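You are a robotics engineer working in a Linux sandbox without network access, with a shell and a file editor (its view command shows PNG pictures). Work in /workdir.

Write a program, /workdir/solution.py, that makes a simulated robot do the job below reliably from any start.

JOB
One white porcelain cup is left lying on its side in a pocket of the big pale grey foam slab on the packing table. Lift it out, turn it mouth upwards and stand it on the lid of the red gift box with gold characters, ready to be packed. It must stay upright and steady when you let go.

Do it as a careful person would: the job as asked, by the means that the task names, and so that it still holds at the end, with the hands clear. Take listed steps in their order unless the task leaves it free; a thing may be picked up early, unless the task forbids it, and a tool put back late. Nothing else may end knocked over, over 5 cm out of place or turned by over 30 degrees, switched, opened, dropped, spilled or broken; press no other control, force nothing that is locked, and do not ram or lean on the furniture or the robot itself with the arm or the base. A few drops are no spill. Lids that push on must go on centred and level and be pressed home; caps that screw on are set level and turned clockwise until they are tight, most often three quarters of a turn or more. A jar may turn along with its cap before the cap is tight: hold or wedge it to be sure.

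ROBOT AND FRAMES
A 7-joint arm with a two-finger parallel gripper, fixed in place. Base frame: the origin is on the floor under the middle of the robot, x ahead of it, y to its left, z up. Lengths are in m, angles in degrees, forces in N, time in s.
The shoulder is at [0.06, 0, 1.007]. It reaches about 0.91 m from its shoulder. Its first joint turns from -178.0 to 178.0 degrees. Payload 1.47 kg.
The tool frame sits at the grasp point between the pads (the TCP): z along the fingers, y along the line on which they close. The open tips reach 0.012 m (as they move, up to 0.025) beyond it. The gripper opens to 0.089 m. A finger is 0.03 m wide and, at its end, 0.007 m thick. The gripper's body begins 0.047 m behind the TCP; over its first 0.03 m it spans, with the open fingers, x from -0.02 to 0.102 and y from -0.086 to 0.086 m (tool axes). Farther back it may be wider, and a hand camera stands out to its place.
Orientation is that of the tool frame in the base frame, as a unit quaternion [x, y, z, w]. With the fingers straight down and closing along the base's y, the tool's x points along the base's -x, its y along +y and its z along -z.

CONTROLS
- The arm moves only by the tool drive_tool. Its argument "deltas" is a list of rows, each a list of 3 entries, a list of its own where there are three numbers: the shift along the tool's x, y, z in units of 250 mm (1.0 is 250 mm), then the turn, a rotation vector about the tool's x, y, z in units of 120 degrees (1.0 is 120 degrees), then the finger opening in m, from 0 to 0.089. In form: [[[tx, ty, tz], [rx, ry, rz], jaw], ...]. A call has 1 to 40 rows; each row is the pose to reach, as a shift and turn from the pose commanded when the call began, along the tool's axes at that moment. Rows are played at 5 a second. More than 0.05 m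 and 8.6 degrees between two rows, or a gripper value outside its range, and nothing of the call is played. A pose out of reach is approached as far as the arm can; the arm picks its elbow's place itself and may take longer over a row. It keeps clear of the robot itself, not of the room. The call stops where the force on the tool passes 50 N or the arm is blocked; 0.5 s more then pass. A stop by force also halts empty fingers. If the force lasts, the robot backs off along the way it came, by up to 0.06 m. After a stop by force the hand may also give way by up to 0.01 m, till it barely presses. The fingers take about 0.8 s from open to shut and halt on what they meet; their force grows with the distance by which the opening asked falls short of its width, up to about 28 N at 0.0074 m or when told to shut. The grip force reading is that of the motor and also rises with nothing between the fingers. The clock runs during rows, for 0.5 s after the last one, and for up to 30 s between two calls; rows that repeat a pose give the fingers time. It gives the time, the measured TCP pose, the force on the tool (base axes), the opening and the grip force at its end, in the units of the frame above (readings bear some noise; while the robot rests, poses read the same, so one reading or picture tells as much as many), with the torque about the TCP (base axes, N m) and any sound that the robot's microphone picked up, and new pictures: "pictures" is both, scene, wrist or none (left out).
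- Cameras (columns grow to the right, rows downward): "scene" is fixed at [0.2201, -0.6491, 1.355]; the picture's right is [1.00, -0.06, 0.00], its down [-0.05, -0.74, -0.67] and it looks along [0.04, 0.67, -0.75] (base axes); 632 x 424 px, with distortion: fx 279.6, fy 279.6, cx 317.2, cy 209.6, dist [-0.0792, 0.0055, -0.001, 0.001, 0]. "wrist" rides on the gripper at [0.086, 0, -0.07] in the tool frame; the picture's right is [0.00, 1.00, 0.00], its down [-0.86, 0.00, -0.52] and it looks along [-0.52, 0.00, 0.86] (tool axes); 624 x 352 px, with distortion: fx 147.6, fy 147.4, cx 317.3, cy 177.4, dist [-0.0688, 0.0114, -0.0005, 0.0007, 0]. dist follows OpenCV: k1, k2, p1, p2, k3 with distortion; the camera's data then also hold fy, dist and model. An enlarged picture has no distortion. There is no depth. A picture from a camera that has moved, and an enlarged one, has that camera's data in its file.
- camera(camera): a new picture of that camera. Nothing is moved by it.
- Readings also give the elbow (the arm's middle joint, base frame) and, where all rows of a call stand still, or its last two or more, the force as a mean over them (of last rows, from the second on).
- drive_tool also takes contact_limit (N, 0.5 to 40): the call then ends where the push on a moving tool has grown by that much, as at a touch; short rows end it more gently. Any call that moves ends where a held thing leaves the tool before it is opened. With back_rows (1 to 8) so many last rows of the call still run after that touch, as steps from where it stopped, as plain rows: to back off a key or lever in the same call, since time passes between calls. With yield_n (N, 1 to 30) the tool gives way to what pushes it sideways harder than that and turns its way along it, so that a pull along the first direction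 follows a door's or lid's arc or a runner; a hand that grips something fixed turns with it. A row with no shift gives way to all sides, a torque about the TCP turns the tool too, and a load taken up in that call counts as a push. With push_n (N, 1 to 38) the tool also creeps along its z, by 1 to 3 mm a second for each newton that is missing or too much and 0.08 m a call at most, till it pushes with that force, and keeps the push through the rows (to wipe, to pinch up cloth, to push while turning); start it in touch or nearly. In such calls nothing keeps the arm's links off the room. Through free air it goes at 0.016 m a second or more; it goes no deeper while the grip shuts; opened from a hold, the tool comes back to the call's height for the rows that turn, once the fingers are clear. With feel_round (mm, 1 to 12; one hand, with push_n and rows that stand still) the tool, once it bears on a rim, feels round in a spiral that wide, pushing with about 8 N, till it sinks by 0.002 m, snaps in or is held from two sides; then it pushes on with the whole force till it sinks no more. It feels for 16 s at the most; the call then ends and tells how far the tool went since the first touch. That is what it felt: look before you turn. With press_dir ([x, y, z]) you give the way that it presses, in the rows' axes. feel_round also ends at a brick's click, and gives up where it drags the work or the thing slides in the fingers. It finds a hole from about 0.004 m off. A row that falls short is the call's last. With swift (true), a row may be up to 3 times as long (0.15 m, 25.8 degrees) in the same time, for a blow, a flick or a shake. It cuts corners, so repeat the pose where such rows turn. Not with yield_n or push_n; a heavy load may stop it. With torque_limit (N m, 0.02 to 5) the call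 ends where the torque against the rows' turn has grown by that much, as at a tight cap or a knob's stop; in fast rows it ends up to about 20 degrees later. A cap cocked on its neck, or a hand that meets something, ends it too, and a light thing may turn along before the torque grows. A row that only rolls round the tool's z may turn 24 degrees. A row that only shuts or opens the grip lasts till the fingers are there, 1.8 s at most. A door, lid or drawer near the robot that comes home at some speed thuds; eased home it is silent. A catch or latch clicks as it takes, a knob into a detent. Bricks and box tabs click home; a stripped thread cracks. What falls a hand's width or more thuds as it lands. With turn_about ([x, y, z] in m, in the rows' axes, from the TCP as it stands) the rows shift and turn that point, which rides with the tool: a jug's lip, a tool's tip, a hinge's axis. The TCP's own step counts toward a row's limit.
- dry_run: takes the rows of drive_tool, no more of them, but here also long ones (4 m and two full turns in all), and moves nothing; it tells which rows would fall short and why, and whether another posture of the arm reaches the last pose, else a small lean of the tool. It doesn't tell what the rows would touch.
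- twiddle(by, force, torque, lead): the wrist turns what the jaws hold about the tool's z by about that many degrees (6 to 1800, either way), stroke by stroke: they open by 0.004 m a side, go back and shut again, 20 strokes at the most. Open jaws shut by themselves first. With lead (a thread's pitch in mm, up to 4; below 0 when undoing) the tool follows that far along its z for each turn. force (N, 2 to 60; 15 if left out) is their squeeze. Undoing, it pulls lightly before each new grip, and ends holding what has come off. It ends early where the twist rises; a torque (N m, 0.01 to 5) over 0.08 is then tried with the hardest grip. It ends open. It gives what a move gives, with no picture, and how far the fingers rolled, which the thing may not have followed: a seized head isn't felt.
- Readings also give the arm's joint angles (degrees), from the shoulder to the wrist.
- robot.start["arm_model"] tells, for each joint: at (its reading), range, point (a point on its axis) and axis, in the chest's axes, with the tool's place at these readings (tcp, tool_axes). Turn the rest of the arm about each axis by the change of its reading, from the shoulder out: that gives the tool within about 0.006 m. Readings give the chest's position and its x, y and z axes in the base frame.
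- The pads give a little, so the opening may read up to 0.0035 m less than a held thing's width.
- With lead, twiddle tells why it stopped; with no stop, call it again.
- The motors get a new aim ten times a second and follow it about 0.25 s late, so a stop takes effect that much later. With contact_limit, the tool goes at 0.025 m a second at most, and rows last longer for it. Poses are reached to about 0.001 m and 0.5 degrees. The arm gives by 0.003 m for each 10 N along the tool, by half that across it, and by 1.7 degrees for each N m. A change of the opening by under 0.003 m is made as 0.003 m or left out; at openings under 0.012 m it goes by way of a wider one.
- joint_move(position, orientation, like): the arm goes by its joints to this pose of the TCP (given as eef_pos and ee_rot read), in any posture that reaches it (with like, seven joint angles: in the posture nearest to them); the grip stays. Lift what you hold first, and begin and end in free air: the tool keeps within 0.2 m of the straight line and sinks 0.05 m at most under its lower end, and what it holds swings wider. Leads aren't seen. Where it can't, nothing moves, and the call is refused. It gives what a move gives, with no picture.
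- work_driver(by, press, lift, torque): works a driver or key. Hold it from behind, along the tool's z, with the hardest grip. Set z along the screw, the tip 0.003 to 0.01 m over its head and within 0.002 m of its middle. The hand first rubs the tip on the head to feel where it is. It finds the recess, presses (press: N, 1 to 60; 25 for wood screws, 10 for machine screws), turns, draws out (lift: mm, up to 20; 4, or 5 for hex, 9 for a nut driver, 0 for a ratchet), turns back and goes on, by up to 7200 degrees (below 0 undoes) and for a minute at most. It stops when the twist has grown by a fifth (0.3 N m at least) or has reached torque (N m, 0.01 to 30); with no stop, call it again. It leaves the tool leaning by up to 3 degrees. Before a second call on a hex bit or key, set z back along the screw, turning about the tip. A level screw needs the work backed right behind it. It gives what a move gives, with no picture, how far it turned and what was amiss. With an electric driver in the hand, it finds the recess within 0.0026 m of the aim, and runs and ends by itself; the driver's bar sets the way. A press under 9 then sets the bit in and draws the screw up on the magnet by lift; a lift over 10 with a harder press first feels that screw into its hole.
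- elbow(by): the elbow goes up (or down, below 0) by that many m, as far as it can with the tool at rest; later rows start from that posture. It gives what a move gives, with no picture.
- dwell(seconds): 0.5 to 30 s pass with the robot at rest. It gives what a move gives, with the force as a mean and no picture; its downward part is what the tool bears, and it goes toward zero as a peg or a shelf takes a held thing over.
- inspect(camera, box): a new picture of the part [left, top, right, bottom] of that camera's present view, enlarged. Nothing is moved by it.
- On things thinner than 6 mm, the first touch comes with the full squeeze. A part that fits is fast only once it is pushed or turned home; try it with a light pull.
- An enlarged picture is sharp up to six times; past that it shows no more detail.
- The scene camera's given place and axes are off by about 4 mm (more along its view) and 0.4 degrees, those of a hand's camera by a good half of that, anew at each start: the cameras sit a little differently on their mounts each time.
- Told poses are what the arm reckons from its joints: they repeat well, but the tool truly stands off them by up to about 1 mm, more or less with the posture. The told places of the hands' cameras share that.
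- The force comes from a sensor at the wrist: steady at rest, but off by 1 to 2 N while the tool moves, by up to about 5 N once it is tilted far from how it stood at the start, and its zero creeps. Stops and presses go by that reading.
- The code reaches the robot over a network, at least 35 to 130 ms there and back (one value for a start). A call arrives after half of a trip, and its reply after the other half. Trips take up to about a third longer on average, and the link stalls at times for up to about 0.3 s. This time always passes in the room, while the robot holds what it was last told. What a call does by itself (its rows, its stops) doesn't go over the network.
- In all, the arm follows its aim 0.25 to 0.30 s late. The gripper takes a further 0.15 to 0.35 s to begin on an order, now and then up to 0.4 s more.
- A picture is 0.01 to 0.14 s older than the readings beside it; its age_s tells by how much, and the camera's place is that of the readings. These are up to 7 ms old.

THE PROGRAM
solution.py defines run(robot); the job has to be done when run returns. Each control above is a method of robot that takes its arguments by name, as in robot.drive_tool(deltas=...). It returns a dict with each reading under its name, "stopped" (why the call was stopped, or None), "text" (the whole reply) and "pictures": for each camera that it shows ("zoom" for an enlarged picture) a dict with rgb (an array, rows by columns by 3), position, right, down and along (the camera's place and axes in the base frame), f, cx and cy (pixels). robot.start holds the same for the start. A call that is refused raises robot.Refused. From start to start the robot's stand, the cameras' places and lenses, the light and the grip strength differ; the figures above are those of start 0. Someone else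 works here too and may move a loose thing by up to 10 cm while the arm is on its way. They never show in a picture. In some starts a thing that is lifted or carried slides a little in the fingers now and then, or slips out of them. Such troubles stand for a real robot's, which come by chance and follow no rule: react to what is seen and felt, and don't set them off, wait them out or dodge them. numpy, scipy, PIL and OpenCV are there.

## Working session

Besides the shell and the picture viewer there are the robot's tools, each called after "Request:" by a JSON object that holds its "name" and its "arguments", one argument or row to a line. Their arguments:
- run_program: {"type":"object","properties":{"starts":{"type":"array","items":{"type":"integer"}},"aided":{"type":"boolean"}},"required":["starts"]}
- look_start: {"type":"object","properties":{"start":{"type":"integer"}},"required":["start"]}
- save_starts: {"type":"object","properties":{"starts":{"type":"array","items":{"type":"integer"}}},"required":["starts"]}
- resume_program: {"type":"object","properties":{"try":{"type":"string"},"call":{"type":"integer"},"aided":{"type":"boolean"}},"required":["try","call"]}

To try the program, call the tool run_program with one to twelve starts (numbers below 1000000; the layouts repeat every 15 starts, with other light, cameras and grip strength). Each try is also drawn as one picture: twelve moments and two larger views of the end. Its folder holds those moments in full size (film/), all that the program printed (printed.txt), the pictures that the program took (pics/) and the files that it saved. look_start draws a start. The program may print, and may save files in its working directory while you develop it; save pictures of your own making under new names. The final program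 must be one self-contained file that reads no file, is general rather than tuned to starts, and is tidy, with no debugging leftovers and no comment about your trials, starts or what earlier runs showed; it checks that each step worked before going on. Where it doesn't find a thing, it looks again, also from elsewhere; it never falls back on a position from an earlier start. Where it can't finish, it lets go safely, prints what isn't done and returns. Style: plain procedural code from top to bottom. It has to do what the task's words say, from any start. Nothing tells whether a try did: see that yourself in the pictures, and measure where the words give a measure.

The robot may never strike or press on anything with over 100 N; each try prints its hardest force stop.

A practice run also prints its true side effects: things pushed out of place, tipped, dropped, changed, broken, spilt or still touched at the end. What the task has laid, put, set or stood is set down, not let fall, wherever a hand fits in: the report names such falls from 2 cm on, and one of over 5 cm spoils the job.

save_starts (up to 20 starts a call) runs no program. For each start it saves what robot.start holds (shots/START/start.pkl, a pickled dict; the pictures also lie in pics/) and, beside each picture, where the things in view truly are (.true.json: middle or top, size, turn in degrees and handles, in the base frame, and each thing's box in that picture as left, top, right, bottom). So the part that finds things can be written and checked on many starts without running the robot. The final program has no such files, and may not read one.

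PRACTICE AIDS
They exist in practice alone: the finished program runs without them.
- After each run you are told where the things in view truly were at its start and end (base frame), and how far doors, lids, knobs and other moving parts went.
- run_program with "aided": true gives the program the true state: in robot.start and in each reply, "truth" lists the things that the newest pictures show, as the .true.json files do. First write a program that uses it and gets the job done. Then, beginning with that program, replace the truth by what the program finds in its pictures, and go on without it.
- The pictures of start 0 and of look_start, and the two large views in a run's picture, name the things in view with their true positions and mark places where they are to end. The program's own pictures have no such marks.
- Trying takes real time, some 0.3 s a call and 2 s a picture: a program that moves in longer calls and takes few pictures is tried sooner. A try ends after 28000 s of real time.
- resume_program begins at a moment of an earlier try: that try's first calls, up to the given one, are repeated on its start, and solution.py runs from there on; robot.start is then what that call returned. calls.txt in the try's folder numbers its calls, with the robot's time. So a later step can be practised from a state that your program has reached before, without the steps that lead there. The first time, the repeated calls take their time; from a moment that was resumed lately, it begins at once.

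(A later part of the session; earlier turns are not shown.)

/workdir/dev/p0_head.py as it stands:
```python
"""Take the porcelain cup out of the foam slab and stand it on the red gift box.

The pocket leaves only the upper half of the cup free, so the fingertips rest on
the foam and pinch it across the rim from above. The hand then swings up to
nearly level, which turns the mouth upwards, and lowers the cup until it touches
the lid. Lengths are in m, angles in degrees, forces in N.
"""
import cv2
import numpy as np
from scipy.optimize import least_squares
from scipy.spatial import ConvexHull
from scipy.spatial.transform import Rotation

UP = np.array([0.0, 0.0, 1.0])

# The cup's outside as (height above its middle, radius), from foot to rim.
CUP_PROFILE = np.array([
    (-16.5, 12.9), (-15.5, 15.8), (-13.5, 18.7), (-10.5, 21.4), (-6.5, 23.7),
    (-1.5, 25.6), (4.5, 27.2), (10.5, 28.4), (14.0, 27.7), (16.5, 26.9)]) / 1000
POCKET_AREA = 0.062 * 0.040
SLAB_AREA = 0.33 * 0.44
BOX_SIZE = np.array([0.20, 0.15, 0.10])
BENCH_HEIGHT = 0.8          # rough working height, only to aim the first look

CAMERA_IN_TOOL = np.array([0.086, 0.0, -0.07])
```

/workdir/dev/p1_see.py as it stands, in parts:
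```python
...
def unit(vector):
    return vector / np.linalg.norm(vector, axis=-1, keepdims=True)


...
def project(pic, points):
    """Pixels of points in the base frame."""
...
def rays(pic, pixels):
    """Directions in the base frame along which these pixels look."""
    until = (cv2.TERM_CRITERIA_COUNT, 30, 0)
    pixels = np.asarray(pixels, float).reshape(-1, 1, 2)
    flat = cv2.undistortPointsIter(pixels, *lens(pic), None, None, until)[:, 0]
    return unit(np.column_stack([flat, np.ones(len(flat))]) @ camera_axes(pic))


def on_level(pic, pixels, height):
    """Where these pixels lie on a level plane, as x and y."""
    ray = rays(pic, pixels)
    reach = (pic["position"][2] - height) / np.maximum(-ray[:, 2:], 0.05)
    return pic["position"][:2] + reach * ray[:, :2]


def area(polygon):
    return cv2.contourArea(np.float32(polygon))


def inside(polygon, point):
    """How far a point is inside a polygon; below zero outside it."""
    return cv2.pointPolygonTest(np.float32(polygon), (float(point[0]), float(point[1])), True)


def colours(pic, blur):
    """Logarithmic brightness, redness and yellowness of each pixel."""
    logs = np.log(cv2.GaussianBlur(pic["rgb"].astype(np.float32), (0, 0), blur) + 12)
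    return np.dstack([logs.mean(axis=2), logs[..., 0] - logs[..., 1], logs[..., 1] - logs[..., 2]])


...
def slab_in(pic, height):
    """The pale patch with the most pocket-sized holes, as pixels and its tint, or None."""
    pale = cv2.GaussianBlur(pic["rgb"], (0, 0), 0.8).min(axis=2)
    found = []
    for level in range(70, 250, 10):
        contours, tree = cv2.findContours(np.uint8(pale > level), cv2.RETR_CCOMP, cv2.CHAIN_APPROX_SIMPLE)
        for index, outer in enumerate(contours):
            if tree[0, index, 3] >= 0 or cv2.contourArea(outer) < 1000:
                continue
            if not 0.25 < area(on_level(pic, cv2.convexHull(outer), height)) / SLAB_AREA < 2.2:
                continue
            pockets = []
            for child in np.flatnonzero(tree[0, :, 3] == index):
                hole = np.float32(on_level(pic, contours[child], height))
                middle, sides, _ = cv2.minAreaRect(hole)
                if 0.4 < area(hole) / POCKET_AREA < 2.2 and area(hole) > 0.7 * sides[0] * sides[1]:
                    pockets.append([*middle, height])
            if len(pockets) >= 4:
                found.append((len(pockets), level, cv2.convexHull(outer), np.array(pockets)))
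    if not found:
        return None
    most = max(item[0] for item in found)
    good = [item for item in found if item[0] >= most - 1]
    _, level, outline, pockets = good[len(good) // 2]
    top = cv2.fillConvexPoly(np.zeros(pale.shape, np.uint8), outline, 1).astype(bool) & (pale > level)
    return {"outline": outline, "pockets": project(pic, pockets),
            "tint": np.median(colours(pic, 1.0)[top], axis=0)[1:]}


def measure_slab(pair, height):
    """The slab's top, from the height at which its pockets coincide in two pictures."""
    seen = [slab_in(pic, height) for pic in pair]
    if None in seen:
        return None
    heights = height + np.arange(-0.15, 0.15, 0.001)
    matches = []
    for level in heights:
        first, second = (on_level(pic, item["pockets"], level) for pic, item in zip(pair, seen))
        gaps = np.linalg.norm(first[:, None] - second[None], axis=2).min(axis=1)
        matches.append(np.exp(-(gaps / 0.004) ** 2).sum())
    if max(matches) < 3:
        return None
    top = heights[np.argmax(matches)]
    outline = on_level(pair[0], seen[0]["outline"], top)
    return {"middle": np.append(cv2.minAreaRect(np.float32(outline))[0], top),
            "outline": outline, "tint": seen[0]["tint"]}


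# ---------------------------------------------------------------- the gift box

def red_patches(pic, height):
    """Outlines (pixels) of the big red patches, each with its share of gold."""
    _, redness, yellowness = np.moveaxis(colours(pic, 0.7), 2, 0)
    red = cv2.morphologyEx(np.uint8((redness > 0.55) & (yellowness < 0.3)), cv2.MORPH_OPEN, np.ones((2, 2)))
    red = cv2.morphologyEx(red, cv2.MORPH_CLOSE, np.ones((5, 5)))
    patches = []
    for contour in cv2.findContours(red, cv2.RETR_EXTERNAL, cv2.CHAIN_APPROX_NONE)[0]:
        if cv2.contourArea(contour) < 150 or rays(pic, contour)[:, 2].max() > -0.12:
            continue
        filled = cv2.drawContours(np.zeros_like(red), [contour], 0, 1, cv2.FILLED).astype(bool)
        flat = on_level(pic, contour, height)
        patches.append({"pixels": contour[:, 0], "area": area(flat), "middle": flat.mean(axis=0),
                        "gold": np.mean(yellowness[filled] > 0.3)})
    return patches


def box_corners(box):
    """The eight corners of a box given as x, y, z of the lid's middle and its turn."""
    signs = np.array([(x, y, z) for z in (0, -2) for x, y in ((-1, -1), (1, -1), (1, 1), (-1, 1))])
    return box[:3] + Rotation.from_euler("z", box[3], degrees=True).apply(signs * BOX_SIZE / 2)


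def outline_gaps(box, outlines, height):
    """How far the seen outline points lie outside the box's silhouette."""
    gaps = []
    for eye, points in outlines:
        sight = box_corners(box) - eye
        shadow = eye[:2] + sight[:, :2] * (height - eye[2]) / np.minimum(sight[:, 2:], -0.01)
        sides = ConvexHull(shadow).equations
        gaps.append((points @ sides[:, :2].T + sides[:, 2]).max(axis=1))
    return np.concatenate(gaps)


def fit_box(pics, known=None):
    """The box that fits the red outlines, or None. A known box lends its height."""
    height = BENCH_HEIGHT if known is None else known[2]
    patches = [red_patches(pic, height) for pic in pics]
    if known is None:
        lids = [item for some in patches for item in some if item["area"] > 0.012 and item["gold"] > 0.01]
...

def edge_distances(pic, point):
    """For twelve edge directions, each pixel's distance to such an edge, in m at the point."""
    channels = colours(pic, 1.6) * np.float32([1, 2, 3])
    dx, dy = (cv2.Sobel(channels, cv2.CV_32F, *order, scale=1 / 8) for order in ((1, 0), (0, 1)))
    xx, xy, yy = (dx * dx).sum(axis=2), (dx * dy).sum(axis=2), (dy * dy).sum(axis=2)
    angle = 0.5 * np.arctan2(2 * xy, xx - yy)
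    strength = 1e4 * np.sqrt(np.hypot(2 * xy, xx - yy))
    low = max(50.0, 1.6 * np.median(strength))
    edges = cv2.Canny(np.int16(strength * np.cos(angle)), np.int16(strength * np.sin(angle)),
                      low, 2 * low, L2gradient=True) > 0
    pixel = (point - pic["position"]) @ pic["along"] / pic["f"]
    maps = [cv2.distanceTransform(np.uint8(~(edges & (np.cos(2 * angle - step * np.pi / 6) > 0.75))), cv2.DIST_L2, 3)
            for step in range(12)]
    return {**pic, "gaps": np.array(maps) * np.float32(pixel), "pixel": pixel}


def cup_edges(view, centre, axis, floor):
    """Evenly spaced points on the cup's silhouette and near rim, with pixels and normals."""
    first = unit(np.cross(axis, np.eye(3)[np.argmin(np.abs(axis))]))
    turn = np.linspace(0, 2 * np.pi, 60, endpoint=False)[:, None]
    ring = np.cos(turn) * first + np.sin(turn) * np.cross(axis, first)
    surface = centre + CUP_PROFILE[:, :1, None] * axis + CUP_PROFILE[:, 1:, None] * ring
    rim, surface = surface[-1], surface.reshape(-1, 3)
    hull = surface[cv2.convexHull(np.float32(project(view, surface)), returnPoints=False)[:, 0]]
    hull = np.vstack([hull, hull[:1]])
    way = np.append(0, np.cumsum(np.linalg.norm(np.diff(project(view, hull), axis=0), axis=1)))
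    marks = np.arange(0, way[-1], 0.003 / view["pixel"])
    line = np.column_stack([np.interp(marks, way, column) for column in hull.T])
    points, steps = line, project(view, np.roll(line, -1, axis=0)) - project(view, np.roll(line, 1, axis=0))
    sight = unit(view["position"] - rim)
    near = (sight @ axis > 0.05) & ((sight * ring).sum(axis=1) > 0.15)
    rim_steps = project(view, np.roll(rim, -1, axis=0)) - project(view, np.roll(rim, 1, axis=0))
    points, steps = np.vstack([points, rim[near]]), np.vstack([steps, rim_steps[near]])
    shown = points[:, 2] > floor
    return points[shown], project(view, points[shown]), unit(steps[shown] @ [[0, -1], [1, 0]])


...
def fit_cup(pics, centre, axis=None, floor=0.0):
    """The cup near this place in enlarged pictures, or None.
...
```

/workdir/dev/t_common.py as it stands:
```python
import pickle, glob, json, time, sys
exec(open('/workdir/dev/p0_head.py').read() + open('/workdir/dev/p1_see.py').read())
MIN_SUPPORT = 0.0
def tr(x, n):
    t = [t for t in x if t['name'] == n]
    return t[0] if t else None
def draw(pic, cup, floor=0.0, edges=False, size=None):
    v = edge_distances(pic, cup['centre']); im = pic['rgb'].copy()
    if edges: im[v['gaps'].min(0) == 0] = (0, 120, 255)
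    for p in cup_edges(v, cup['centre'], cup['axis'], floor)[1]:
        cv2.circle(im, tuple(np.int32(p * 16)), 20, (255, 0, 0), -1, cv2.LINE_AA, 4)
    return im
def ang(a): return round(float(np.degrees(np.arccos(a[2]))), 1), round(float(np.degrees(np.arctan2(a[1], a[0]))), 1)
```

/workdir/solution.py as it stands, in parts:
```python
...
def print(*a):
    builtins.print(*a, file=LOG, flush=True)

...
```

View /workdir/pics/t1.png

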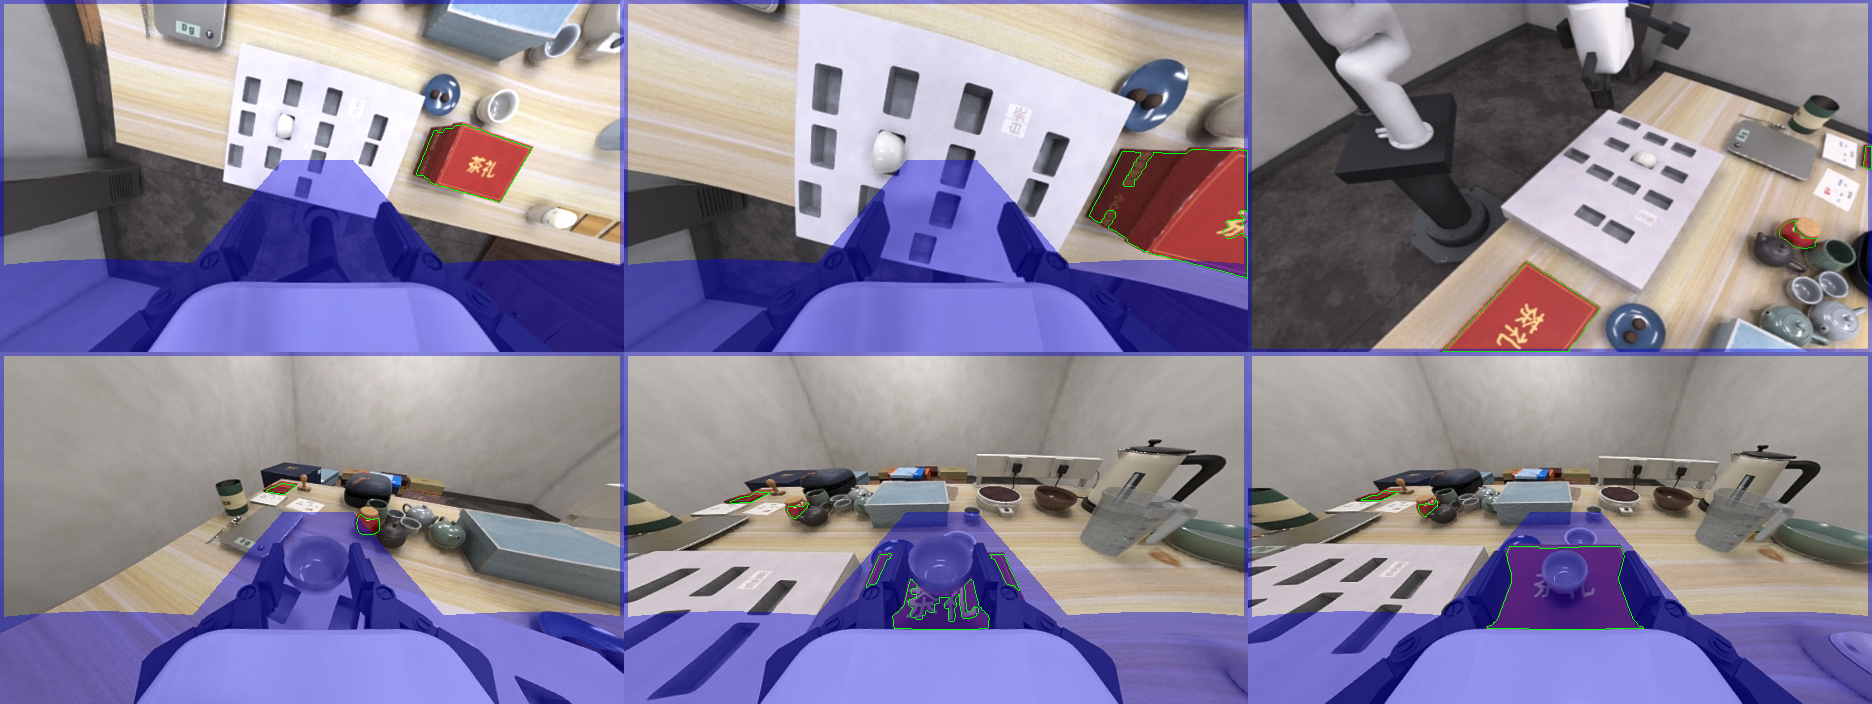

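```bash
cd /workdir; python3 - <<'EOF'
s=open('dev/p1_see.py').read()
a=s.index('# ---------------------------------------------------------------- the gift box'); b=s.index('def edge_distances')
s=s[:a]+'''# ---------------------------------------------------------------- the gift box

def red_patches(pic, height):
    """The red patches, each with its outline on a level plane and its share of gold."""
    _, redness, yellowness = np.moveaxis(colours(pic, 0.7), 2, 0)
    red = cv2.morphologyEx(np.uint8((redness > 0.68) & (yellowness < 0.3)), cv2.MORPH_OPEN, np.ones((3, 3)))
    patches = []
    for contour in cv2.findContours(red, cv2.RETR_EXTERNAL, cv2.CHAIN_APPROX_SIMPLE)[0]:
        if cv2.contourArea(contour) < 80 or rays(pic, contour)[:, 2].max() > -0.12:
            continue
        filled = cv2.drawContours(np.zeros_like(red), [contour], 0, 1, cv2.FILLED).astype(bool)
        outline = on_level(pic, contour, height)
        patches.append({"outline": outline, "middle": outline.mean(axis=0), "pixels": filled.sum(),
                        "gold": np.mean(yellowness[filled] > 0.3)})
    return patches


def box_corners(box):
    """Corners of the box, the lid's top first. A box is x, y, z of the lid's middle and its turn."""
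    signs = np.array([(-0.5, -0.5, 1), (0.5, -0.5, 1), (0.5, 0.5, 1), (-0.5, 0.5, 1)])
    corners = (BOX_LEVELS[:, None] * signs).reshape(-1, 3)
    return box[:3] + Rotation.from_euler("z", box[3], degrees=True).apply(corners)


def outline_gaps(box, outlines, height):
    """How far the points of the seen outlines lie outside the box's silhouette."""
    gaps = []
    for eye, points in outlines:
        sight = box_corners(box) - eye
        shadow = eye[:2] + sight[:, :2] * (height - eye[2]) / np.minimum(sight[:, 2:], -0.01)
        sides = ConvexHull(shadow).equations
        gaps.append((points @ sides[:, :2].T + sides[:, 2]).max(axis=1))
    return np.concatenate(gaps)


def fit_box(pics, known=None):
    """The box that fits the red in the pictures, or None. A known box lends its height."""
    height = BENCH_HEIGHT if known is None else known[2]
    patches = [red_patches(pic, height) for pic in pics]
    if known is None:
        lids = [item for some in patches for item in some if area(item["outline"]) > 0.012 and item["gold"] > 0.008]
        if not lids:
            return None
        near = max(lids, key=lambda item: item["pixels"])["middle"]
    else:
        near = known[:2]
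    outlines = []
    for pic, some in zip(pics, patches):
        parts = [item["outline"] for item in some if np.linalg.norm(item["middle"] - near) < 0.25]
        if parts:
            hull = cv2.convexHull(np.float32(np.vstack(parts)))[:, 0]
            if area(hull) > 0.008:
                outlines.append((pic["position"], spaced(hull, hull, 0.008)))
    if len(outlines) < (2 if known is None else 1):
        return None

    def misfit(box):
        # Red outside the box counts in full; an outline inside it may be that of something in front.
        gaps = outline_gaps(box, outlines, height) / 0.003
        gaps = np.where(gaps < 0, 0.7 * np.arctan(gaps), np.arcsinh(gaps))
        return np.append(gaps, (box[2] - height) / (0.1 if known is None else 0.0002))

    middle = np.vstack([points for _, points in outlines]).mean(axis=0)
    guesses = [[*middle, height, turn] for turn in range(0, 180, 30)] + ([] if known is None else [known])
    fits = [least_squares(misfit, guess, x_scale=[0.01, 0.01, 0.01, 5], max_nfev=40) for guess in guesses]
    box = min(fits, key=lambda fit: fit.cost).x
    gaps = outline_gaps(box, outlines, height)
    return box if np.mean(np.abs(gaps) < 0.006) > 0.4 and np.mean(gaps > 0.015) < 0.1 else None


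# ---------------------------------------------------------------- the cup

def cream_spots(pair, tint, height):
    """Places where two pictures agree on a cup-sized cream spot, likeliest first."""
    spots = []
    for pic in pair:
        brightness, redness, yellowness = np.moveaxis(colours(pic, 1.5) - [0, *tint], 2, 0)
        cream = (yellowness > 0.055) & (yellowness < 0.2) & (redness < 0.02) & (redness > -0.08)
        cream &= brightness > np.percentile(brightness, 90) - 0.8
        metre = pic["f"] / (pic["position"][2] - height)
        disc = cv2.getStructuringElement(cv2.MORPH_ELLIPSE, (int(0.014 * metre) | 1,) * 2)
        cream = cv2.morphologyEx(np.uint8(cream), cv2.MORPH_CLOSE, np.ones((5, 5)))
        cream = cv2.morphologyEx(cream, cv2.MORPH_OPEN, disc)
        spots.append([])
        for contour in cv2.findContours(cream, cv2.RETR_EXTERNAL, cv2.CHAIN_APPROX_SIMPLE)[0]:
            outline = np.float32(on_level(pic, contour, height))
            middle, radius = cv2.minEnclosingCircle(outline)
            if 0.013 < radius < 0.045:
                filled = cv2.drawContours(np.zeros_like(cream), [contour], 0, 1, cv2.FILLED).astype(bool)
                merit = np.median(yellowness[filled]) * min(area(outline), 0.001)
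                spots[-1].append((unit(np.append(middle, height) - pic["position"]), merit))
    places = []
    eyes = np.array([pic["position"] for pic in pair])
    for first, first_merit in spots[0]:
        for second, second_merit in spots[1]:
            reach = np.linalg.lstsq(np.column_stack([first, -second]), eyes[1] - eyes[0], rcond=None)[0]
            ends = eyes + reach[:, None] * [first, second]
            if np.linalg.norm(ends[0] - ends[1]) < 0.012 and abs(ends[0, 2] - height) < 0.1:
                places.append((first_merit + second_merit, ends.mean(axis=0)))
    return [place for _, place in sorted(places, key=lambda item: -item[0])]


'''+s[b:]
s=s.replace('''    hull = np.vstack([hull, hull[:1]])
    way = np.append(0, np.cumsum(np.linalg.norm(np.diff(project(view, hull), axis=0), axis=1)))
    marks = np.arange(0, way[-1], 0.003 / view["pixel"])
    line = np.column_stack([np.interp(marks, way, column) for column in hull.T])
    points, steps = line, project(view, np.roll(line, -1, axis=0)) - project(view, np.roll(line, 1, axis=0))
    sight = unit(view["position"] - rim)
    near = (sight @ axis > 0.05) & ((sight * ring).sum(axis=1) > 0.15)
    rim_steps = project(view, np.roll(rim, -1, axis=0)) - project(view, np.roll(rim, 1, axis=0))
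    points, steps = np.vstack([points, rim[near]]), np.vstack([steps, rim_steps[near]])
    shown = points[:, 2] > floor
    return points[shown], project(view, points[shown]), unit(steps[shown] @ [[0, -1], [1, 0]])
''','''    silhouette = spaced(hull, project(view, hull), 0.003 / view["pixel"])
    sight = unit(view["position"] - rim)
    near = (sight @ axis > 0.05) & ((sight * ring).sum(axis=1) > 0.15)
    loops = [project(view, silhouette), project(view, rim)]
    steps = np.vstack([np.roll(loop, -1, axis=0) - np.roll(loop, 1, axis=0) for loop in loops])
    points = np.vstack([silhouette, rim])
    shown = np.append(np.ones(len(silhouette), bool), near) & (points[:, 2] > floor)
    return points[shown], np.vstack(loops)[shown], unit(steps[shown] @ [[0, -1], [1, 0]])
''')
s=s.replace('''def colours(pic, blur):''','''def spaced(loop, measure, step):
    """Points round a closed loop, evenly spaced as measured on a matching loop."""
    loop, measure = np.vstack([loop, loop[:1]]), np.vstack([measure, measure[:1]])
    way = np.append(0, np.cumsum(np.linalg.norm(np.diff(measure, axis=0), axis=1)))
    return np.column_stack([np.interp(np.arange(0, way[-1], step), way, column) for column in loop.T])


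def colours(pic, blur):''')
s=s.replace('''    outline = on_level(pair[0], seen[0]["outline"], top)
    return {"middle": np.append(cv2.minAreaRect(np.float32(outline))[0], top),
            "outline": outline, "tint": seen[0]["tint"]}''','''    outline = np.vstack([on_level(pic, item["outline"], top) for pic, item in zip(pair, seen)])
    outline = cv2.convexHull(np.float32(outline))[:, 0]
    return {"middle": np.append(cv2.minAreaRect(outline)[0], top), "outline": outline, "tint": seen[0]["tint"]}''')
open('dev/p1_see.py','w').write(s)
s=open('dev/p0_head.py').read()
a=s.index('POCKET_AREA')
s=s[:a]+'''CUP_HALF_HEIGHT = CUP_PROFILE[-1, 0]
POCKET_AREA = 0.062 * 0.040
SLAB_AREA = 0.33 * 0.44
# Length, width and level of the lid's top, the lid's lower edge and the box's bottom.
BOX_LEVELS = np.array([(0.200, 0.150, 0.0), (0.200, 0.150, -0.026), (0.192, 0.142, -0.100)])
BENCH_HEIGHT = 0.8      # rough working height, only to aim the first look
MIN_SUPPORT = 0.52      # share of the cup's edges that a picture has to bear out

SHOULDER = np.array([0.06, 0.0])
CAMERA_IN_TOOL = np.array([0.086, 0.0, -0.07])
FINGERS_DOWN = np.diag([1.0, -1.0, -1.0])
TIP_REACH = 0.020       # of the fingertips beyond the TCP at the cup's width
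OPEN, NARROW, SHUT = 0.089, 0.070, 0.035
CARRY_RADIUS = 0.69     # nearer the shoulder, the wrist cannot hold the hand level
ATTEMPTS = 5

STATE = {}              # the robot's latest readings, and "jaw": the opening asked for
'''
open('dev/p0_head.py','w').write(s)
EOF
cat > dev/p2_move.py <<'EOF'


# ---------------------------------------------------------------- moving

def wrap(angle):
    return (angle + 180) % 360 - 180


def level(heading):
    """The level unit vector with this heading."""
    return np.array([np.cos(np.radians(heading)), np.sin(np.radians(heading)), 0.0])


def bearing(point):
    """Heading from the shoulder to a point."""
    return np.degrees(np.arctan2(point[1] - SHOULDER[1], point[0] - SHOULDER[0]))


def around(radius, heading, height):
    return np.append(SHOULDER, height) + radius * level(heading)


def hand(heading, pitch, roll=0.0):
    """Tool axes. Pitch 0 points down, 90 along the heading with the camera on top."""
    return Rotation.from_euler("ZXY", [heading, roll, -pitch], degrees=True).as_matrix() @ FINGERS_DOWN


def tool_pose():
    return np.array(STATE["eef_pos"], float), Rotation.from_quat(STATE["ee_rot"]).as_matrix()


def polar(position, axes):
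    """A pose as radius, bearing, height, heading less bearing, pitch and roll."""
    heading, roll, dip = Rotation.from_matrix(axes @ FINGERS_DOWN).as_euler("ZXY", degrees=True)
    radius = np.linalg.norm(position[:2] - SHOULDER)
    return np.array([radius, bearing(position), position[2], wrap(heading - bearing(position)), -dip, roll])


def arrived(position, axes):
    here, now = tool_pose()
    return np.linalg.norm(here - position) < 0.008 and Rotation.from_matrix(now.T @ axes).magnitude() < 0.06


def drive(robot, poses, **options):
    """Play tool poses as rows; tells whether the last one was reached."""
    for first in range(0, len(poses), 40):
        origin, now = tool_pose()
        part = poses[first:first + 40]
        rows = [[(now.T @ (position - origin) / 0.25).tolist(),
                 (Rotation.from_matrix(now.T @ axes).as_rotvec(degrees=True) / 120).tolist(),
                 STATE["jaw"]] for position, axes in part]
        STATE.update(robot.drive_tool(deltas=rows, **options))
        if STATE["stopped"] or not arrived(*part[-1]):
            return False
    return True


def move(robot, position, axes=None, pace=0.04):
    """Ease the tool to a pose on an arc round the shoulder, at most `pace` a row."""
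    axes = tool_pose()[1] if axes is None else axes
    start = polar(*tool_pose())
    change = polar(position, axes) - start
    way = np.linalg.norm([change[0], np.radians(change[1]) * max(start[0], start[0] + change[0]), change[2]])
    turn = np.linalg.norm([change[1] + change[3], change[4], change[5]])
    share = np.linspace(0, 1, 2 + int(np.ceil(1.5 * max(way, turn / 180) / pace)))[1:]
    stages = start + np.outer(np.append(share * share * (3 - 2 * share), 1), change)
    return drive(robot, [(around(*stage[:3]), hand(stage[1] + stage[3], *stage[4:])) for stage in stages])


def travel(robot, position, axes):
    """Take the empty hand to a high pose and the arm to a plain, elbow-up posture."""
    here, _ = tool_pose()
    if here[2] < position[2] - 0.1:
        move(robot, here + 0.035 * UP, pace=0.02)
        radius, heading = polar(*tool_pose())[:2]
        move(robot, around(min(radius, 0.62), heading, position[2] - 0.08), hand(heading, LOOK_PITCH))
    try:
        STATE.update(robot.joint_move(position=position.tolist(),
                                      orientation=Rotation.from_matrix(axes).as_quat().tolist(),
                                      like=[float(bearing(position)), 10, 0, 80, 0, 70, 0]))
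    except robot.Refused:
        return move(robot, position, axes)
    return arrived(position, axes)


def set_jaw(robot, opening, rows=2):
    STATE["jaw"] = opening
    drive(robot, [tool_pose()] * rows)


def upward_force(robot):
    STATE.update(robot.dwell(seconds=0.5))
    return STATE["wrist_force"][2]


def lower_to_touch(robot, lowest):
    """Sink straight down till something bears the hand, or to this TCP height; tells if it does."""
    free = upward_force(robot)
    for _ in range(6):
        here, axes = tool_pose()
        if here[2] < lowest + 0.001:
            break
        drops = np.arange(0.001, here[2] - lowest + 0.001, 0.001)
        drive(robot, [(here - drop * UP, axes) for drop in drops], contact_limit=3.0)
        if upward_force(robot) - free > 1.0:
            return True
    return False


def holding():
    return STATE["jaw"] == SHUT and 0.044 < STATE["grip_width"] < 0.062


# ---------------------------------------------------------------- looking

def picture(robot, camera="wrist"):
    return robot.camera(camera=camera)["pictures"][camera]


def close_up(robot, point, radius):
    """An enlarged wrist picture of the surroundings of a point."""
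    position, axes = tool_pose()
    start = robot.start["pictures"]["wrist"]
    turn = axes @ Rotation.from_quat(robot.start["ee_rot"]).as_matrix().T
    view = {**start, "position": position + axes @ CAMERA_IN_TOOL,
            **{key: turn @ start[key] for key in ("right", "down", "along")}}
    corners = project(view, point + radius * np.array([view["right"], view["down"], -view["right"], -view["down"]]))
    size = np.array(start["rgb"].shape[1::-1])
    low = np.clip(corners.min(axis=0), 0, size - 40)
    high = np.clip(corners.max(axis=0), low + 40, size)
    return robot.inspect(camera="wrist", box=[int(value) for value in (*low, *high)])["pictures"]["zoom"]


def eye_pose(point, outward, sideways, height):
    """The tool pose that puts the wrist camera so far from a point, looking down."""
    heading = bearing(point)
    axes = hand(heading, LOOK_PITCH)
    eye = np.append(point[:2], height) + outward * level(heading) + sideways * level(heading + 90)
    return eye - axes @ CAMERA_IN_TOOL, axes


def survey(robot, point):
    """Two enlarged and two wide pictures of the place round a point, from side by side."""
    pair, wide = [], []
    for go, sideways in ((travel, 0.08), (move, -0.08)):
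        go(robot, *eye_pose(point, -0.04, sideways, point[2] + 0.37))
        pair.append(close_up(robot, point, 0.24))
        wide.append(picture(robot))
    return pair, wide


def look_around(robot):
    """Pictures of both cameras from one bearing after another, the nearest first."""
    here = bearing(tool_pose()[0])
    for heading in sorted(range(-120, 121, 40), key=lambda angle: abs(angle - here)):
        travel(robot, around(0.5, heading, BENCH_HEIGHT + 0.33), hand(heading, 30))
        yield [picture(robot), picture(robot, "scene")]


def find_slab(robot, pics):
    """The slab with the pictures that it was measured in, or None."""
    for some in itertools.chain([pics], look_around(robot)):
        for pic in some:
            seen = slab_in(pic, BENCH_HEIGHT)
            if seen is None:
                continue
            guess = np.append(on_level(pic, seen["pockets"], BENCH_HEIGHT).mean(axis=0), BENCH_HEIGHT)
            pair, wide = survey(robot, guess)
            slab = measure_slab(pair, BENCH_HEIGHT)
            if slab is not None:
                return {**slab, "pair": pair, "wide": wide}
    return None


def find_box(robot, pics):
    box = fit_box(pics)
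    if box is not None:
        return box
    for some in look_around(robot):
        rough = fit_box(some + pics[:1])
        if rough is not None:
            return fit_box(survey(robot, rough[:3])[1])
    return None


def hidden_below(slab, point):
    """The height under which a pocket hides a cup at this point."""
    return slab["middle"][2] + 0.001 if inside(slab["outline"], point) > 0 else 0.0


def study_cup(robot, spot, slab, box):
    """The cup's pose from three close pictures of a spot, or None."""
    height = max(spot[2] + 0.19, box[2] + 0.15)
    pics = []
    for outward, sideways in ((0.02, -0.07), (-0.05, 0.0), (0.02, 0.07)):
        move(robot, *eye_pose(spot, outward, sideways, height))
        pics.append(close_up(robot, spot, 0.055))
    for lift in (0.0, -0.02, 0.02):
        cup = fit_cup(pics, spot + lift * UP, floor=hidden_below(slab, spot))
        if cup is not None:
            return cup
    return None


def find_cup(robot, slab, box, last_seen):
    """Search the slab, then round where the cup was last, then round the box."""
    tried = []
    for place in (None, last_seen, box[:3], slab["middle"]):
        if place is None and tried:
            continue
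        middle = slab["middle"] if place is None else np.append(place[:2], slab["middle"][2])
        pair = slab["pair"] if place is None else survey(robot, middle)[0]
        spots = cream_spots(pair, slab["tint"], middle[2])
        spots.sort(key=lambda spot: inside(slab["outline"], spot) < 0)
        for spot in spots[:4]:
            if np.linalg.norm(spot[:2] - SHOULDER) > 0.8 or any(np.linalg.norm(spot - old) < 0.015 for old in tried):
                continue
            tried.append(spot)
            cup = study_cup(robot, spot, slab, box)
            if cup is not None:
                return cup
    return None
EOF
cat > dev/p3_job.py <<'EOF'


# ---------------------------------------------------------------- the job

def tilt(cup):
    return np.degrees(np.arccos(np.clip(cup["axis"][2], -1, 1)))


def lowest(centre, axis):
    """Height of the cup's lowest point."""
    return centre[2] + np.min(CUP_PROFILE @ [axis[2], -np.hypot(axis[0], axis[1])])


def stands_on(cup, box):
    return (tilt(cup) < 12 and inside(box_corners(box)[:4, :2], cup["centre"]) > 0.03
            and abs(cup["centre"][2] - CUP_HALF_HEIGHT - box[2]) < 0.018)


def in_tool(cup):
    position, axes = tool_pose()
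    return {"centre": axes.T @ (cup["centre"] - position), "axis": axes.T @ cup["axis"]}


def in_base(held):
    position, axes = tool_pose()
    return {"centre": position + axes @ held["centre"], "axis": axes @ held["axis"]}


def look_at_cup(robot, cup, floor=0.0):
    """The cup as one more close picture shows it near where it is expected, or None."""
    return fit_cup([close_up(robot, cup["centre"], 0.05)], cup["centre"], cup["axis"], floor)


def look_at_held(robot, held):
    """How the cup sits in the fingers now; as before if the picture doesn't tell."""
    cup = look_at_cup(robot, in_base(held))
    return held if cup is None else in_tool(cup)


def pick_up(robot, cup, slab, box):
    """Pinch the cup across its rim from above and lift it clear; gives its pose in the tool or None."""
    grip = cup["centre"] + 0.014 * cup["axis"]
    towards_mouth = np.degrees(np.arctan2(cup["axis"][1], cup["axis"][0])) - bearing(grip)
    if tilt(cup) < 8:
        towards_mouth = 0.0
    axes = hand(bearing(grip) + np.clip(wrap(towards_mouth), -168, 168), 0)
    floor = hidden_below(slab, grip)
    tips = max(grip[2] - 0.014, floor)

    above = np.append(grip[:2], max(tips, grip[2]) + TIP_REACH + 0.032)
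    here, _ = tool_pose()
    if floor == 0 and here[2] > above[2]:
        move(robot, np.append(grip[:2], max(above[2], box[2] + 0.06)), axes)
    if not move(robot, above, axes):
        return None
    seen = look_at_cup(robot, cup, floor)
    if seen is None or np.linalg.norm(seen["centre"] - cup["centre"]) > 0.014:
        return None
    grip[:2] += (seen["centre"] - cup["centre"])[:2] / 2

    STATE["jaw"] = NARROW
    if not move(robot, np.append(grip[:2], tips + TIP_REACH + 0.01), axes, pace=0.01):
        return None
    lower_to_touch(robot, tips + TIP_REACH - (0.012 if tips == floor else 0.0))
    set_jaw(robot, SHUT, rows=3)
    if not holding():
        return None

    held = in_tool(cup)
    held["centre"][1] = 0.0
    rise = max(0.02, (floor or box[2]) + 0.008 - lowest(cup["centre"], cup["axis"]))
    move(robot, tool_pose()[0] + rise * UP, axes, pace=0.01)
    return look_at_held(robot, held) if holding() else None


def upright_pose(held, foot, heading):
    """The tool pose that holds the cup mouth up with its foot at this point."""
    pitch = np.degrees(np.arctan2(held["axis"][0], -held["axis"][2]))
    roll = -np.degrees(np.arcsin(held["axis"][1]))
    axes = hand(heading, np.clip(pitch, -15, 92), np.clip(roll, -8, 8))
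    centre = foot - lowest(np.zeros(3), axes @ held["axis"]) * UP
    return centre - axes @ held["centre"], axes


def landing(box):
    """Where the foot goes and the hand's heading: the hand's thick part has to overhang the lid."""
    across = (box[3] - bearing(box)) % 180 - 90
    heading = bearing(box) + np.clip(across, -22, 22)
    slant = np.radians(across + bearing(box) - heading)
    edge = 0.5 / np.max(np.abs([np.sin(slant), np.cos(slant)]) / BOX_LEVELS[0, :2])
    return box[:3] - (edge - BOX_LEVELS[0, 1] / 2) * level(heading), heading


def carry_to_box(robot, held, box):
    """Turn the cup mouth up and bring it over the lid; gives the cup's hold and the box, or None."""
    height = box[2] + 0.055
    heading = bearing(tool_pose()[0])
    side = 1 if heading > bearing(box) else -1
    radius = CARRY_RADIUS if held["axis"][0] > 0.5 else CARRY_RADIUS - 0.06
    if not move(robot, *upright_pose(held, around(radius, heading, height), heading), pace=0.025):
        return None
    for turn in (14, 14, 20, -14):
        heading = bearing(box) + side * turn
        if not move(robot, *upright_pose(held, around(radius, heading, height), heading), pace=0.025):
            return None
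        seen = fit_box([picture(robot)], box)
        if seen is None:
            continue
        box = seen
        foot, heading = landing(box)
        if not move(robot, *upright_pose(held, foot + 0.04 * UP, heading), pace=0.025):
            return None
        seen = fit_box([picture(robot)], box)
        if seen is not None and np.linalg.norm(seen[:2] - box[:2]) < 0.025:
            return (look_at_held(robot, held), box) if holding() else None
    return None


def let_go(robot):
    """Open gently and draw the fingers back and up, away from the cup."""
    set_jaw(robot, min(OPEN, max(STATE["grip_width"], 0.054) + 0.005))
    set_jaw(robot, 0.078)
    position, axes = tool_pose()
    move(robot, position - 0.03 * axes[:, 2] * [1, 1, 0] + 0.045 * UP, pace=0.015)
    STATE["jaw"] = OPEN


def set_down(robot, held, box):
    """Stand the held cup on the lid and look whether it stays; tells if it does."""
    foot, heading = landing(box)
    position, axes = upright_pose(held, foot, heading)
    if not move(robot, position + 0.018 * UP, axes, pace=0.012):
        return False
    if not lower_to_touch(robot, position[2] - 0.022) or not holding():
        return False
    expected = in_base(held)["centre"]
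    let_go(robot)
    pics = [close_up(robot, expected, 0.05)]
    move(robot, tool_pose()[0] + 0.07 * UP, pace=0.025)
    pics.append(close_up(robot, expected, 0.05))
    cup = fit_cup(pics, expected, UP)
    seen = fit_box([picture(robot)], box)
    return cup is not None and stands_on(cup, box if seen is None else seen)


def put_back(robot, lifted, box):
    """Lower the held cup to where it was taken from, and let go."""
    here, _ = tool_pose()
    move(robot, np.append(here[:2], max(here[2], box[2] + 0.09)), pace=0.02)
    _, _, _, _, pitch, _ = polar(*tool_pose())
    heading = bearing(lifted[0])
    move(robot, around(CARRY_RADIUS - 0.04, heading, box[2] + 0.09), hand(heading, pitch), pace=0.025)
    move(robot, *lifted, pace=0.02)
    if holding():
        lower_to_touch(robot, tool_pose()[0][2] - 0.16)
    let_go(robot)


def run(robot):
    STATE.update(robot.start, jaw=OPEN)
    pics = [robot.start["pictures"]["scene"], robot.start["pictures"]["wrist"]]
    last_seen = None
    problem = "the cup could not be stood on the lid"
    for attempt in range(ATTEMPTS + 1):
        slab = find_slab(robot, pics)
        if slab is None:
            problem = "the foam slab was not found"
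            break
        pics = slab["wide"]
        box = find_box(robot, slab["wide"] + [picture(robot, "scene")])
        if box is None:
            problem = "the red gift box was not found"
            break
        cup = find_cup(robot, slab, box, last_seen)
        if cup is None:
            problem = "the cup was not found"
            break
        if stands_on(cup, box):
            travel(robot, *eye_pose(box[:3], -0.04, 0.0, box[2] + 0.3))
            print("Done: the cup stands mouth up on the lid.")
            return
        if tilt(cup) > 115:
            problem = "the cup lies mouth down, and one grip cannot turn it up"
            break
        if attempt == ATTEMPTS:
            break

        held = pick_up(robot, cup, slab, box)
        if held is not None:
            lifted = tool_pose()
            over = carry_to_box(robot, held, box)
            if over is not None and set_down(robot, *over):
                print("Done: the cup stands mouth up on the lid.")
                return
            if holding():
                put_back(robot, lifted, box)
        last_seen = tool_pose()[0]
        if STATE["jaw"] != OPEN:
            let_go(robot)
    print(f"Not done: {problem}.")
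EOF
sed -i 's/^import cv2$/import itertools\n\nimport cv2/; s/^ATTEMPTS = 5/LOOK_PITCH = 17         # of the hand while its camera looks down\nATTEMPTS = 5/' dev/p0_head.py
cat > dev/p9_log.py <<'EOF'


import pickle, functools, time
_LOG = open("log.txt", "w"); _DATA = []
def _short(v):
    if isinstance(v, dict):
        if "rgb" in v: return "pic"
        return "{" + " ".join(k + ":" + _short(x) for k, x in v.items() if k not in ("outline", "pair", "wide")) + "}"
    if isinstance(v, (list, tuple)): return "(" + ",".join(_short(x) for x in v) + ")"
    if isinstance(v, np.ndarray): return "M" if v.ndim > 1 else np.array2string(v, precision=3, suppress_small=True, separator=" ")
    if isinstance(v, (float, np.floating)): return "%.3f" % v
    return str(v)
def _traced(f, keep=False):
    @functools.wraps(f)
    def g(*a, **k):
        t0 = time.process_time(); r = f(*a, **k)
        if keep: _DATA.append((f.__name__, a, k, r))
        if f.__name__ != "move" or not r:
            tr = [t for t in STATE.get("truth", []) if t["name"] == "porcelain cup"]
            print("%5.1f" % STATE["t"], f.__name__, _short(r), "| w", STATE["grip_width"], "z", STATE["eef_pos"][2], "Fz", STATE["wrist_force"][2], "cpu %.1f" % (time.process_time() - t0),
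                  (STATE["joint angles"], STATE["stopped"], _short(a[1])) if f.__name__ == "move" else "", (tr[0]["centre"], tr[0]["tilt"]) if tr else "", file=_LOG, flush=True)
        return r
    return g
for _n in ("measure_slab", "fit_box", "cream_spots", "fit_cup"): globals()[_n] = _traced(globals()[_n], True)
for _n in ("move", "travel", "lower_to_touch", "pick_up", "look_at_held", "carry_to_box", "set_down", "put_back", "let_go"): globals()[_n] = _traced(globals()[_n])
_run = run
def run(robot):
    try:
        _run(robot)
    finally:
        pickle.dump(_DATA, open("data.pkl", "wb"))
EOF
python3 dev/t3.py | tail -10; cat dev/p0_head.py dev/p1_see.py dev/p2_move.py dev/p3_job.py dev/p9_log.py > solution.py; python3 -c "
exec(open('dev/p0_head.py').read()+open('dev/p1_see.py').read()+open('dev/p2_move.py').read()+open('dev/p3_job.py').read())
h=dict(centre=np.array([-.014,0,.024]),axis=unit(np.array([1,.08,-.1])))
p,R=upright_pose(h,np.array([.3,-.6,.85]),-45); print(R@h['axis'],p)
for t in (45,-135,135,0,80): print(landing(np.array([.34,-.622,.85,t])))"
```

```text
start10 [ 5 -2 -8] -0 0.5s | none | [ 4 11  2] -0 | none | slab [ 0.619 -0.288  0.804]
start11 [ 5 -2  0] -0 0.5s | none | [-2  3  2] -2 | [-1  8  2] -2 | slab [ 0.609 -0.283  0.809]
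start12 [-2 -2 -5] 0 0.5s | none | [23 55  2] -19 | none | slab [ 0.614 -0.287  0.805]
start13 [-5  0 -6] 0 0.3s | none | [-3 18  2] -0 | none | slab [ 0.603 -0.287  0.807]
start14 [ -2   2 -10] 0 0.4s | none | [-65 -28   2] 33 | none | slab [ 0.626 -0.315  0.805]
start15 [ 3 -1 -3] 0 0.5s | none | [-67 -22   2] 31 | none | slab [ 0.767 -0.234  0.808]
_start5 [-4 -3 -9] -0 0.4s | none | [0 6 2] -0 | none | slab [ 0.601 -0.293  0.804]
_start6 [ 4 -2 -8] 0 0.5s | none | [-1  3  2] -0 | none | slab [ 0.697 -0.329  0.805]
_start7 [ 0 -2 -1] 0 0.5s | none | [ 1 13  2] -2 | [-9  4  2] -0 | slab [ 0.736 -0.206  0.81 ]
_start9 [ 1 -3 -5] 1 0.5s | none | [ 0 12  2] -1 | none | slab [ 0.612 -0.294  0.804]
[-2.00072061e-16  4.53250065e-17  1.00000000e+00] [ 0.28501434 -0.58318305  0.88276715]
(array([ 0.34 , -0.622,  0.85 ]), np.float64(-45.0))
(array([ 0.34 , -0.622,  0.85 ]), np.float64(-45.0))
(array([ 0.33861693, -0.58656844,  0.85      ]), np.float64(-87.76459481852021))
(array([ 0.33999777, -0.62194293,  0.85      ]), np.float64(-87.76459481852021))
(array([ 0.3290104 , -0.61147438,  0.85      ]), np.float64(-43.76459481852021))
```

```bash
cd /workdir; python3 - <<'EOF'
s=open('dev/p1_see.py').read()
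old=s[s.index('    outlines = []\n    for pic, some in zip(pics, patches):'):s.index('    if len(outlines) < (2 if')]
s=s.replace(old,'''    hulls = [red_hull(some, near) for some in patches]
    outlines = [(pic["position"], hull) for pic, hull in zip(pics, hulls) if hull is not None]
''')
s=s.replace('''def box_corners(box):''','''def red_hull(patches, near):
    """Points round all the red near a place, or None if there is too little of it."""
    parts = [item["outline"] for item in patches if np.linalg.norm(item["middle"] - near) < 0.25]
    if not parts:
        return None
    hull = cv2.convexHull(np.float32(np.vstack(parts)))[:, 0]
    return spaced(hull, hull, 0.008) if area(hull) > 0.006 else None


def box_corners(box):''')
s=s.replace('''# ---------------------------------------------------------------- the cup
''','''def box_in_place(pic, box):
    """Whether a view that the hand half hides still agrees with the box."""
    hull = red_hull(red_patches(pic, box[2]), box[:2])
    return (hull is not None and outline_gaps(box, [(pic["position"], hull)], box[2]).max() < 0.022
            and max(inside(hull, corner) for corner in box_corners(box)[:4]) > -0.028)


# ---------------------------------------------------------------- the cup
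''')
open('dev/p1_see.py','w').write(s)
s=open('dev/p3_job.py').read()
s=s.replace('''        seen = fit_box([picture(robot)], box)
        if seen is not None and np.linalg.norm(seen[:2] - box[:2]) < 0.025:
''','''        if box_in_place(picture(robot), box):
''')
s=s.replace('''    seen = fit_box([picture(robot)], box)
    return cup is not None and stands_on(cup, box if seen is None else seen)''','''    return cup is not None and stands_on(cup, box)''')
s=s.replace("position + 0.018 * UP","position + 0.024 * UP").replace("- box[2]) < 0.018)","- box[2]) < 0.02)")
open('dev/p3_job.py','w').write(s)
s=open('dev/p9_log.py').read()
s=s.replace('"cream_spots", "fit_cup")','"cream_spots", "fit_cup", "box_in_place")')
open('dev/p9_log.py','w').write(s)
EOF
cat > dev/mk.sh <<'EOF'
cd /workdir; cat dev/p0_head.py dev/p1_see.py dev/p2_move.py dev/p3_job.py "$@" > solution.py
EOF
sh dev/mk.sh dev/p9_log.py
```

```text
(no output)
```

Request:
{"name": "run_program", "arguments": {
  "starts": [16,18]
}}

```text
start 16: the program ran to its end; ended at 72 s after 42 calls; force stops 0; side effects: none; picture: runs/006_start16/film.png
truly, at the start (base frame, m): porcelain cup middle [0.685, -0.224, 0.803], turned 115.0 degrees; small gift box lid middle [0.375, -0.587, 0.837], turned -135.0 degrees; small gift box middle [0.375, -0.587, 0.798], turned -135.0 degrees; foam insert middle [0.62, -0.273, 0.778], turned -45.0 degrees
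truly, at the end (base frame, m): porcelain cup middle [0.372, -0.585, 0.867], turned -28.0 degrees; small gift box lid middle [0.375, -0.587, 0.837], turned -135.0 degrees; small gift box middle [0.375, -0.587, 0.798], turned -135.0 degrees; tasting bowl middle [0.46, -0.728, 0.773], turned -135.0 degrees; pressed tea button middle [0.548, -0.626, 0.761], turned -135.0 degrees; tea dish middle [0.559, -0.615, 0.759], turned -135.0 degrees; pressed tea button middle [0.569, -0.605, 0.761], turned -135.0 degrees; dial middle [0.035, -0.813, 0.798], turned to 0.0 degrees (shut 0.0, open 355.0)
truly, parts that move: tea scale tare button slides from 0 (shut) to 2 (open) mm: -0 at the start, -0 to -0 on the way, -0 at the end; dial turns from 0 (shut) to 355 (open) degrees: 0 at the start, 0 to 0 on the way, 0 at the end; turntable key slides from 0 (shut) to 2 (open) mm: -0 at the start, -0 to -0 on the way, -0 at the end
Done: the cup stands mouth up on the lid.

start 18: the program ran to its end; ended at 69 s after 40 calls; force stops 0; side effects: none; picture: runs/006_start18/film.png
truly, at the start (base frame, m): porcelain cup middle [0.721, -0.259, 0.803], turned 115.0 degrees; small gift box lid middle [0.41, -0.622, 0.837], turned -135.0 degrees; foam insert middle [0.655, -0.309, 0.778], turned -45.0 degrees; small gift box middle [0.41, -0.622, 0.798], turned -135.0 degrees
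truly, at the end (base frame, m): porcelain cup middle [0.405, -0.628, 0.867], turned -30.0 degrees; small gift box lid middle [0.41, -0.622, 0.837], turned -135.0 degrees; tasting bowl middle [0.495, -0.764, 0.773], turned -135.0 degrees; pressed tea button middle [0.583, -0.661, 0.761], turned -135.0 degrees; tea dish middle [0.594, -0.65, 0.759], turned -135.0 degrees; pressed tea button middle [0.605, -0.64, 0.761], turned -135.0 degrees; dial middle [0.071, -0.849, 0.798], turned to 0.0 degrees (shut 0.0, open 355.0); tea cup middle [0.566, -0.919, 0.767], turned -135.0 degrees
truly, parts that move: tea scale tare button slides from 0 (shut) to 2 (open) mm: -0 at the start, -0 to -0 on the way, -0 at the end; dial turns from 0 (shut) to 355 (open) degrees: 0 at the start, 0 to 0 on the way, 0 at the end
Done: the cup stands mouth up on the lid.
```

```bash
cd /workdir; cut -c1-175 runs/006_start18/log.txt; grep -E "fit_box|move|touch" runs/006_start16/log.txt | cut -c1-150
```

```text
  3.4 travel True | w 0.0888 z 1.0779 Fz -0.1 cpu 0.0  
  5.9 measure_slab {middle:[ 0.659 -0.329  0.809] tint:[ 0.025 -0.064]} | w 0.0888 z 1.0778 Fz -0.1 cpu 0.1  
  5.9 fit_box [ 0.406 -0.634  0.843 45.127] | w 0.0888 z 1.0778 Fz -0.1 cpu 0.5  
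  5.9 cream_spots ([ 0.725 -0.258  0.81 ]) | w 0.0888 z 1.0778 Fz -0.1 cpu 0.0  
 13.1 fit_cup {centre:[ 0.721 -0.261  0.807] axis:[0.705 0.706 0.065] support:0.879} | w 0.0888 z 0.9085 Fz -0.1 cpu 2.5  
 19.6 fit_cup {centre:[ 0.724 -0.259  0.807] axis:[0.698 0.712 0.077] support:0.946} | w 0.0888 z 0.8611 Fz -0.2 cpu 0.3  
 31.2 lower_to_touch True | w 0.0699 z 0.8229 Fz 1.6 cpu 0.0  
 35.9 fit_cup {centre:[ 0.723 -0.26   0.841] axis:[0.708 0.7   0.097] support:0.833} | w 0.054 z 0.8608 Fz -0.4 cpu 0.3  
 35.9 look_at_held {centre:[-0.013  0.002  0.02 ] axis:[ 0.995  0.008 -0.098]} | w 0.054 z 0.8608 Fz -0.4 cpu 0.3  
 35.9 pick_up {centre:[-0.013  0.002  0.02 ] axis:[ 0.995  0.008 -0.098]} | w 0.054 z 0.8608 Fz -0.4 cpu 0.7  
 49.5 fit_box [ 0.403 -0.629  0.843 44.74 ] | w 0.054 z 0.9293 Fz -0.8 cpu 0.1  
 52.9 box_in_place True | w 0.054 z 0.9145 Fz -0.6 cpu 0.0  
 52.9 fit_cup {centre:[ 0.404 -0.63   0.899] axis:[-0.019  0.023  1.   ] support:0.724} | w 0.054 z 0.9145 Fz -0.6 cpu 0.3  
 52.9 look_at_held {centre:[-0.013  0.001  0.023] axis:[ 0.992  0.005 -0.129]} | w 0.054 z 0.9145 Fz -0.6 cpu 0.3  
 52.9 carry_to_box ({centre:[-0.013  0.001  0.023] axis:[ 0.992  0.005 -0.129]},[ 0.403 -0.629  0.843 44.74 ]) | w 0.054 z 0.9145 Fz -0.6 cpu 0.4  
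 61.4 lower_to_touch True | w 0.054 z 0.8838 Fz 0.6 cpu 0.0  
 66.4 let_go None | w 0.078 z 0.9283 Fz -0.1 cpu 0.0  
 68.7 fit_cup {centre:[ 0.402 -0.627  0.87 ] axis:[ 0.004 -0.005  1.   ] support:0.915} | w 0.0888 z 0.9986 Fz -0.1 cpu 0.5  
 68.7 set_down True | w 0.0888 z 0.9986 Fz -0.1 cpu 0.6  
  5.8 fit_box [ 0.382 -0.584  0.846 45.76 ] | w 0.0888 z 1.0769 Fz -0.2 cpu 0.3  
 30.2 lower_to_touch True | w 0.07 z 0.8224 Fz 1.9 cpu 0.0  
 47.8 fit_box [ 0.374 -0.584  0.846 47.412] | w 0.054 z 0.9367 Fz -0.5 cpu 0.2  
 64.5 lower_to_touch True | w 0.054 z 0.8829 Fz 1.0 cpu 0.0  
```

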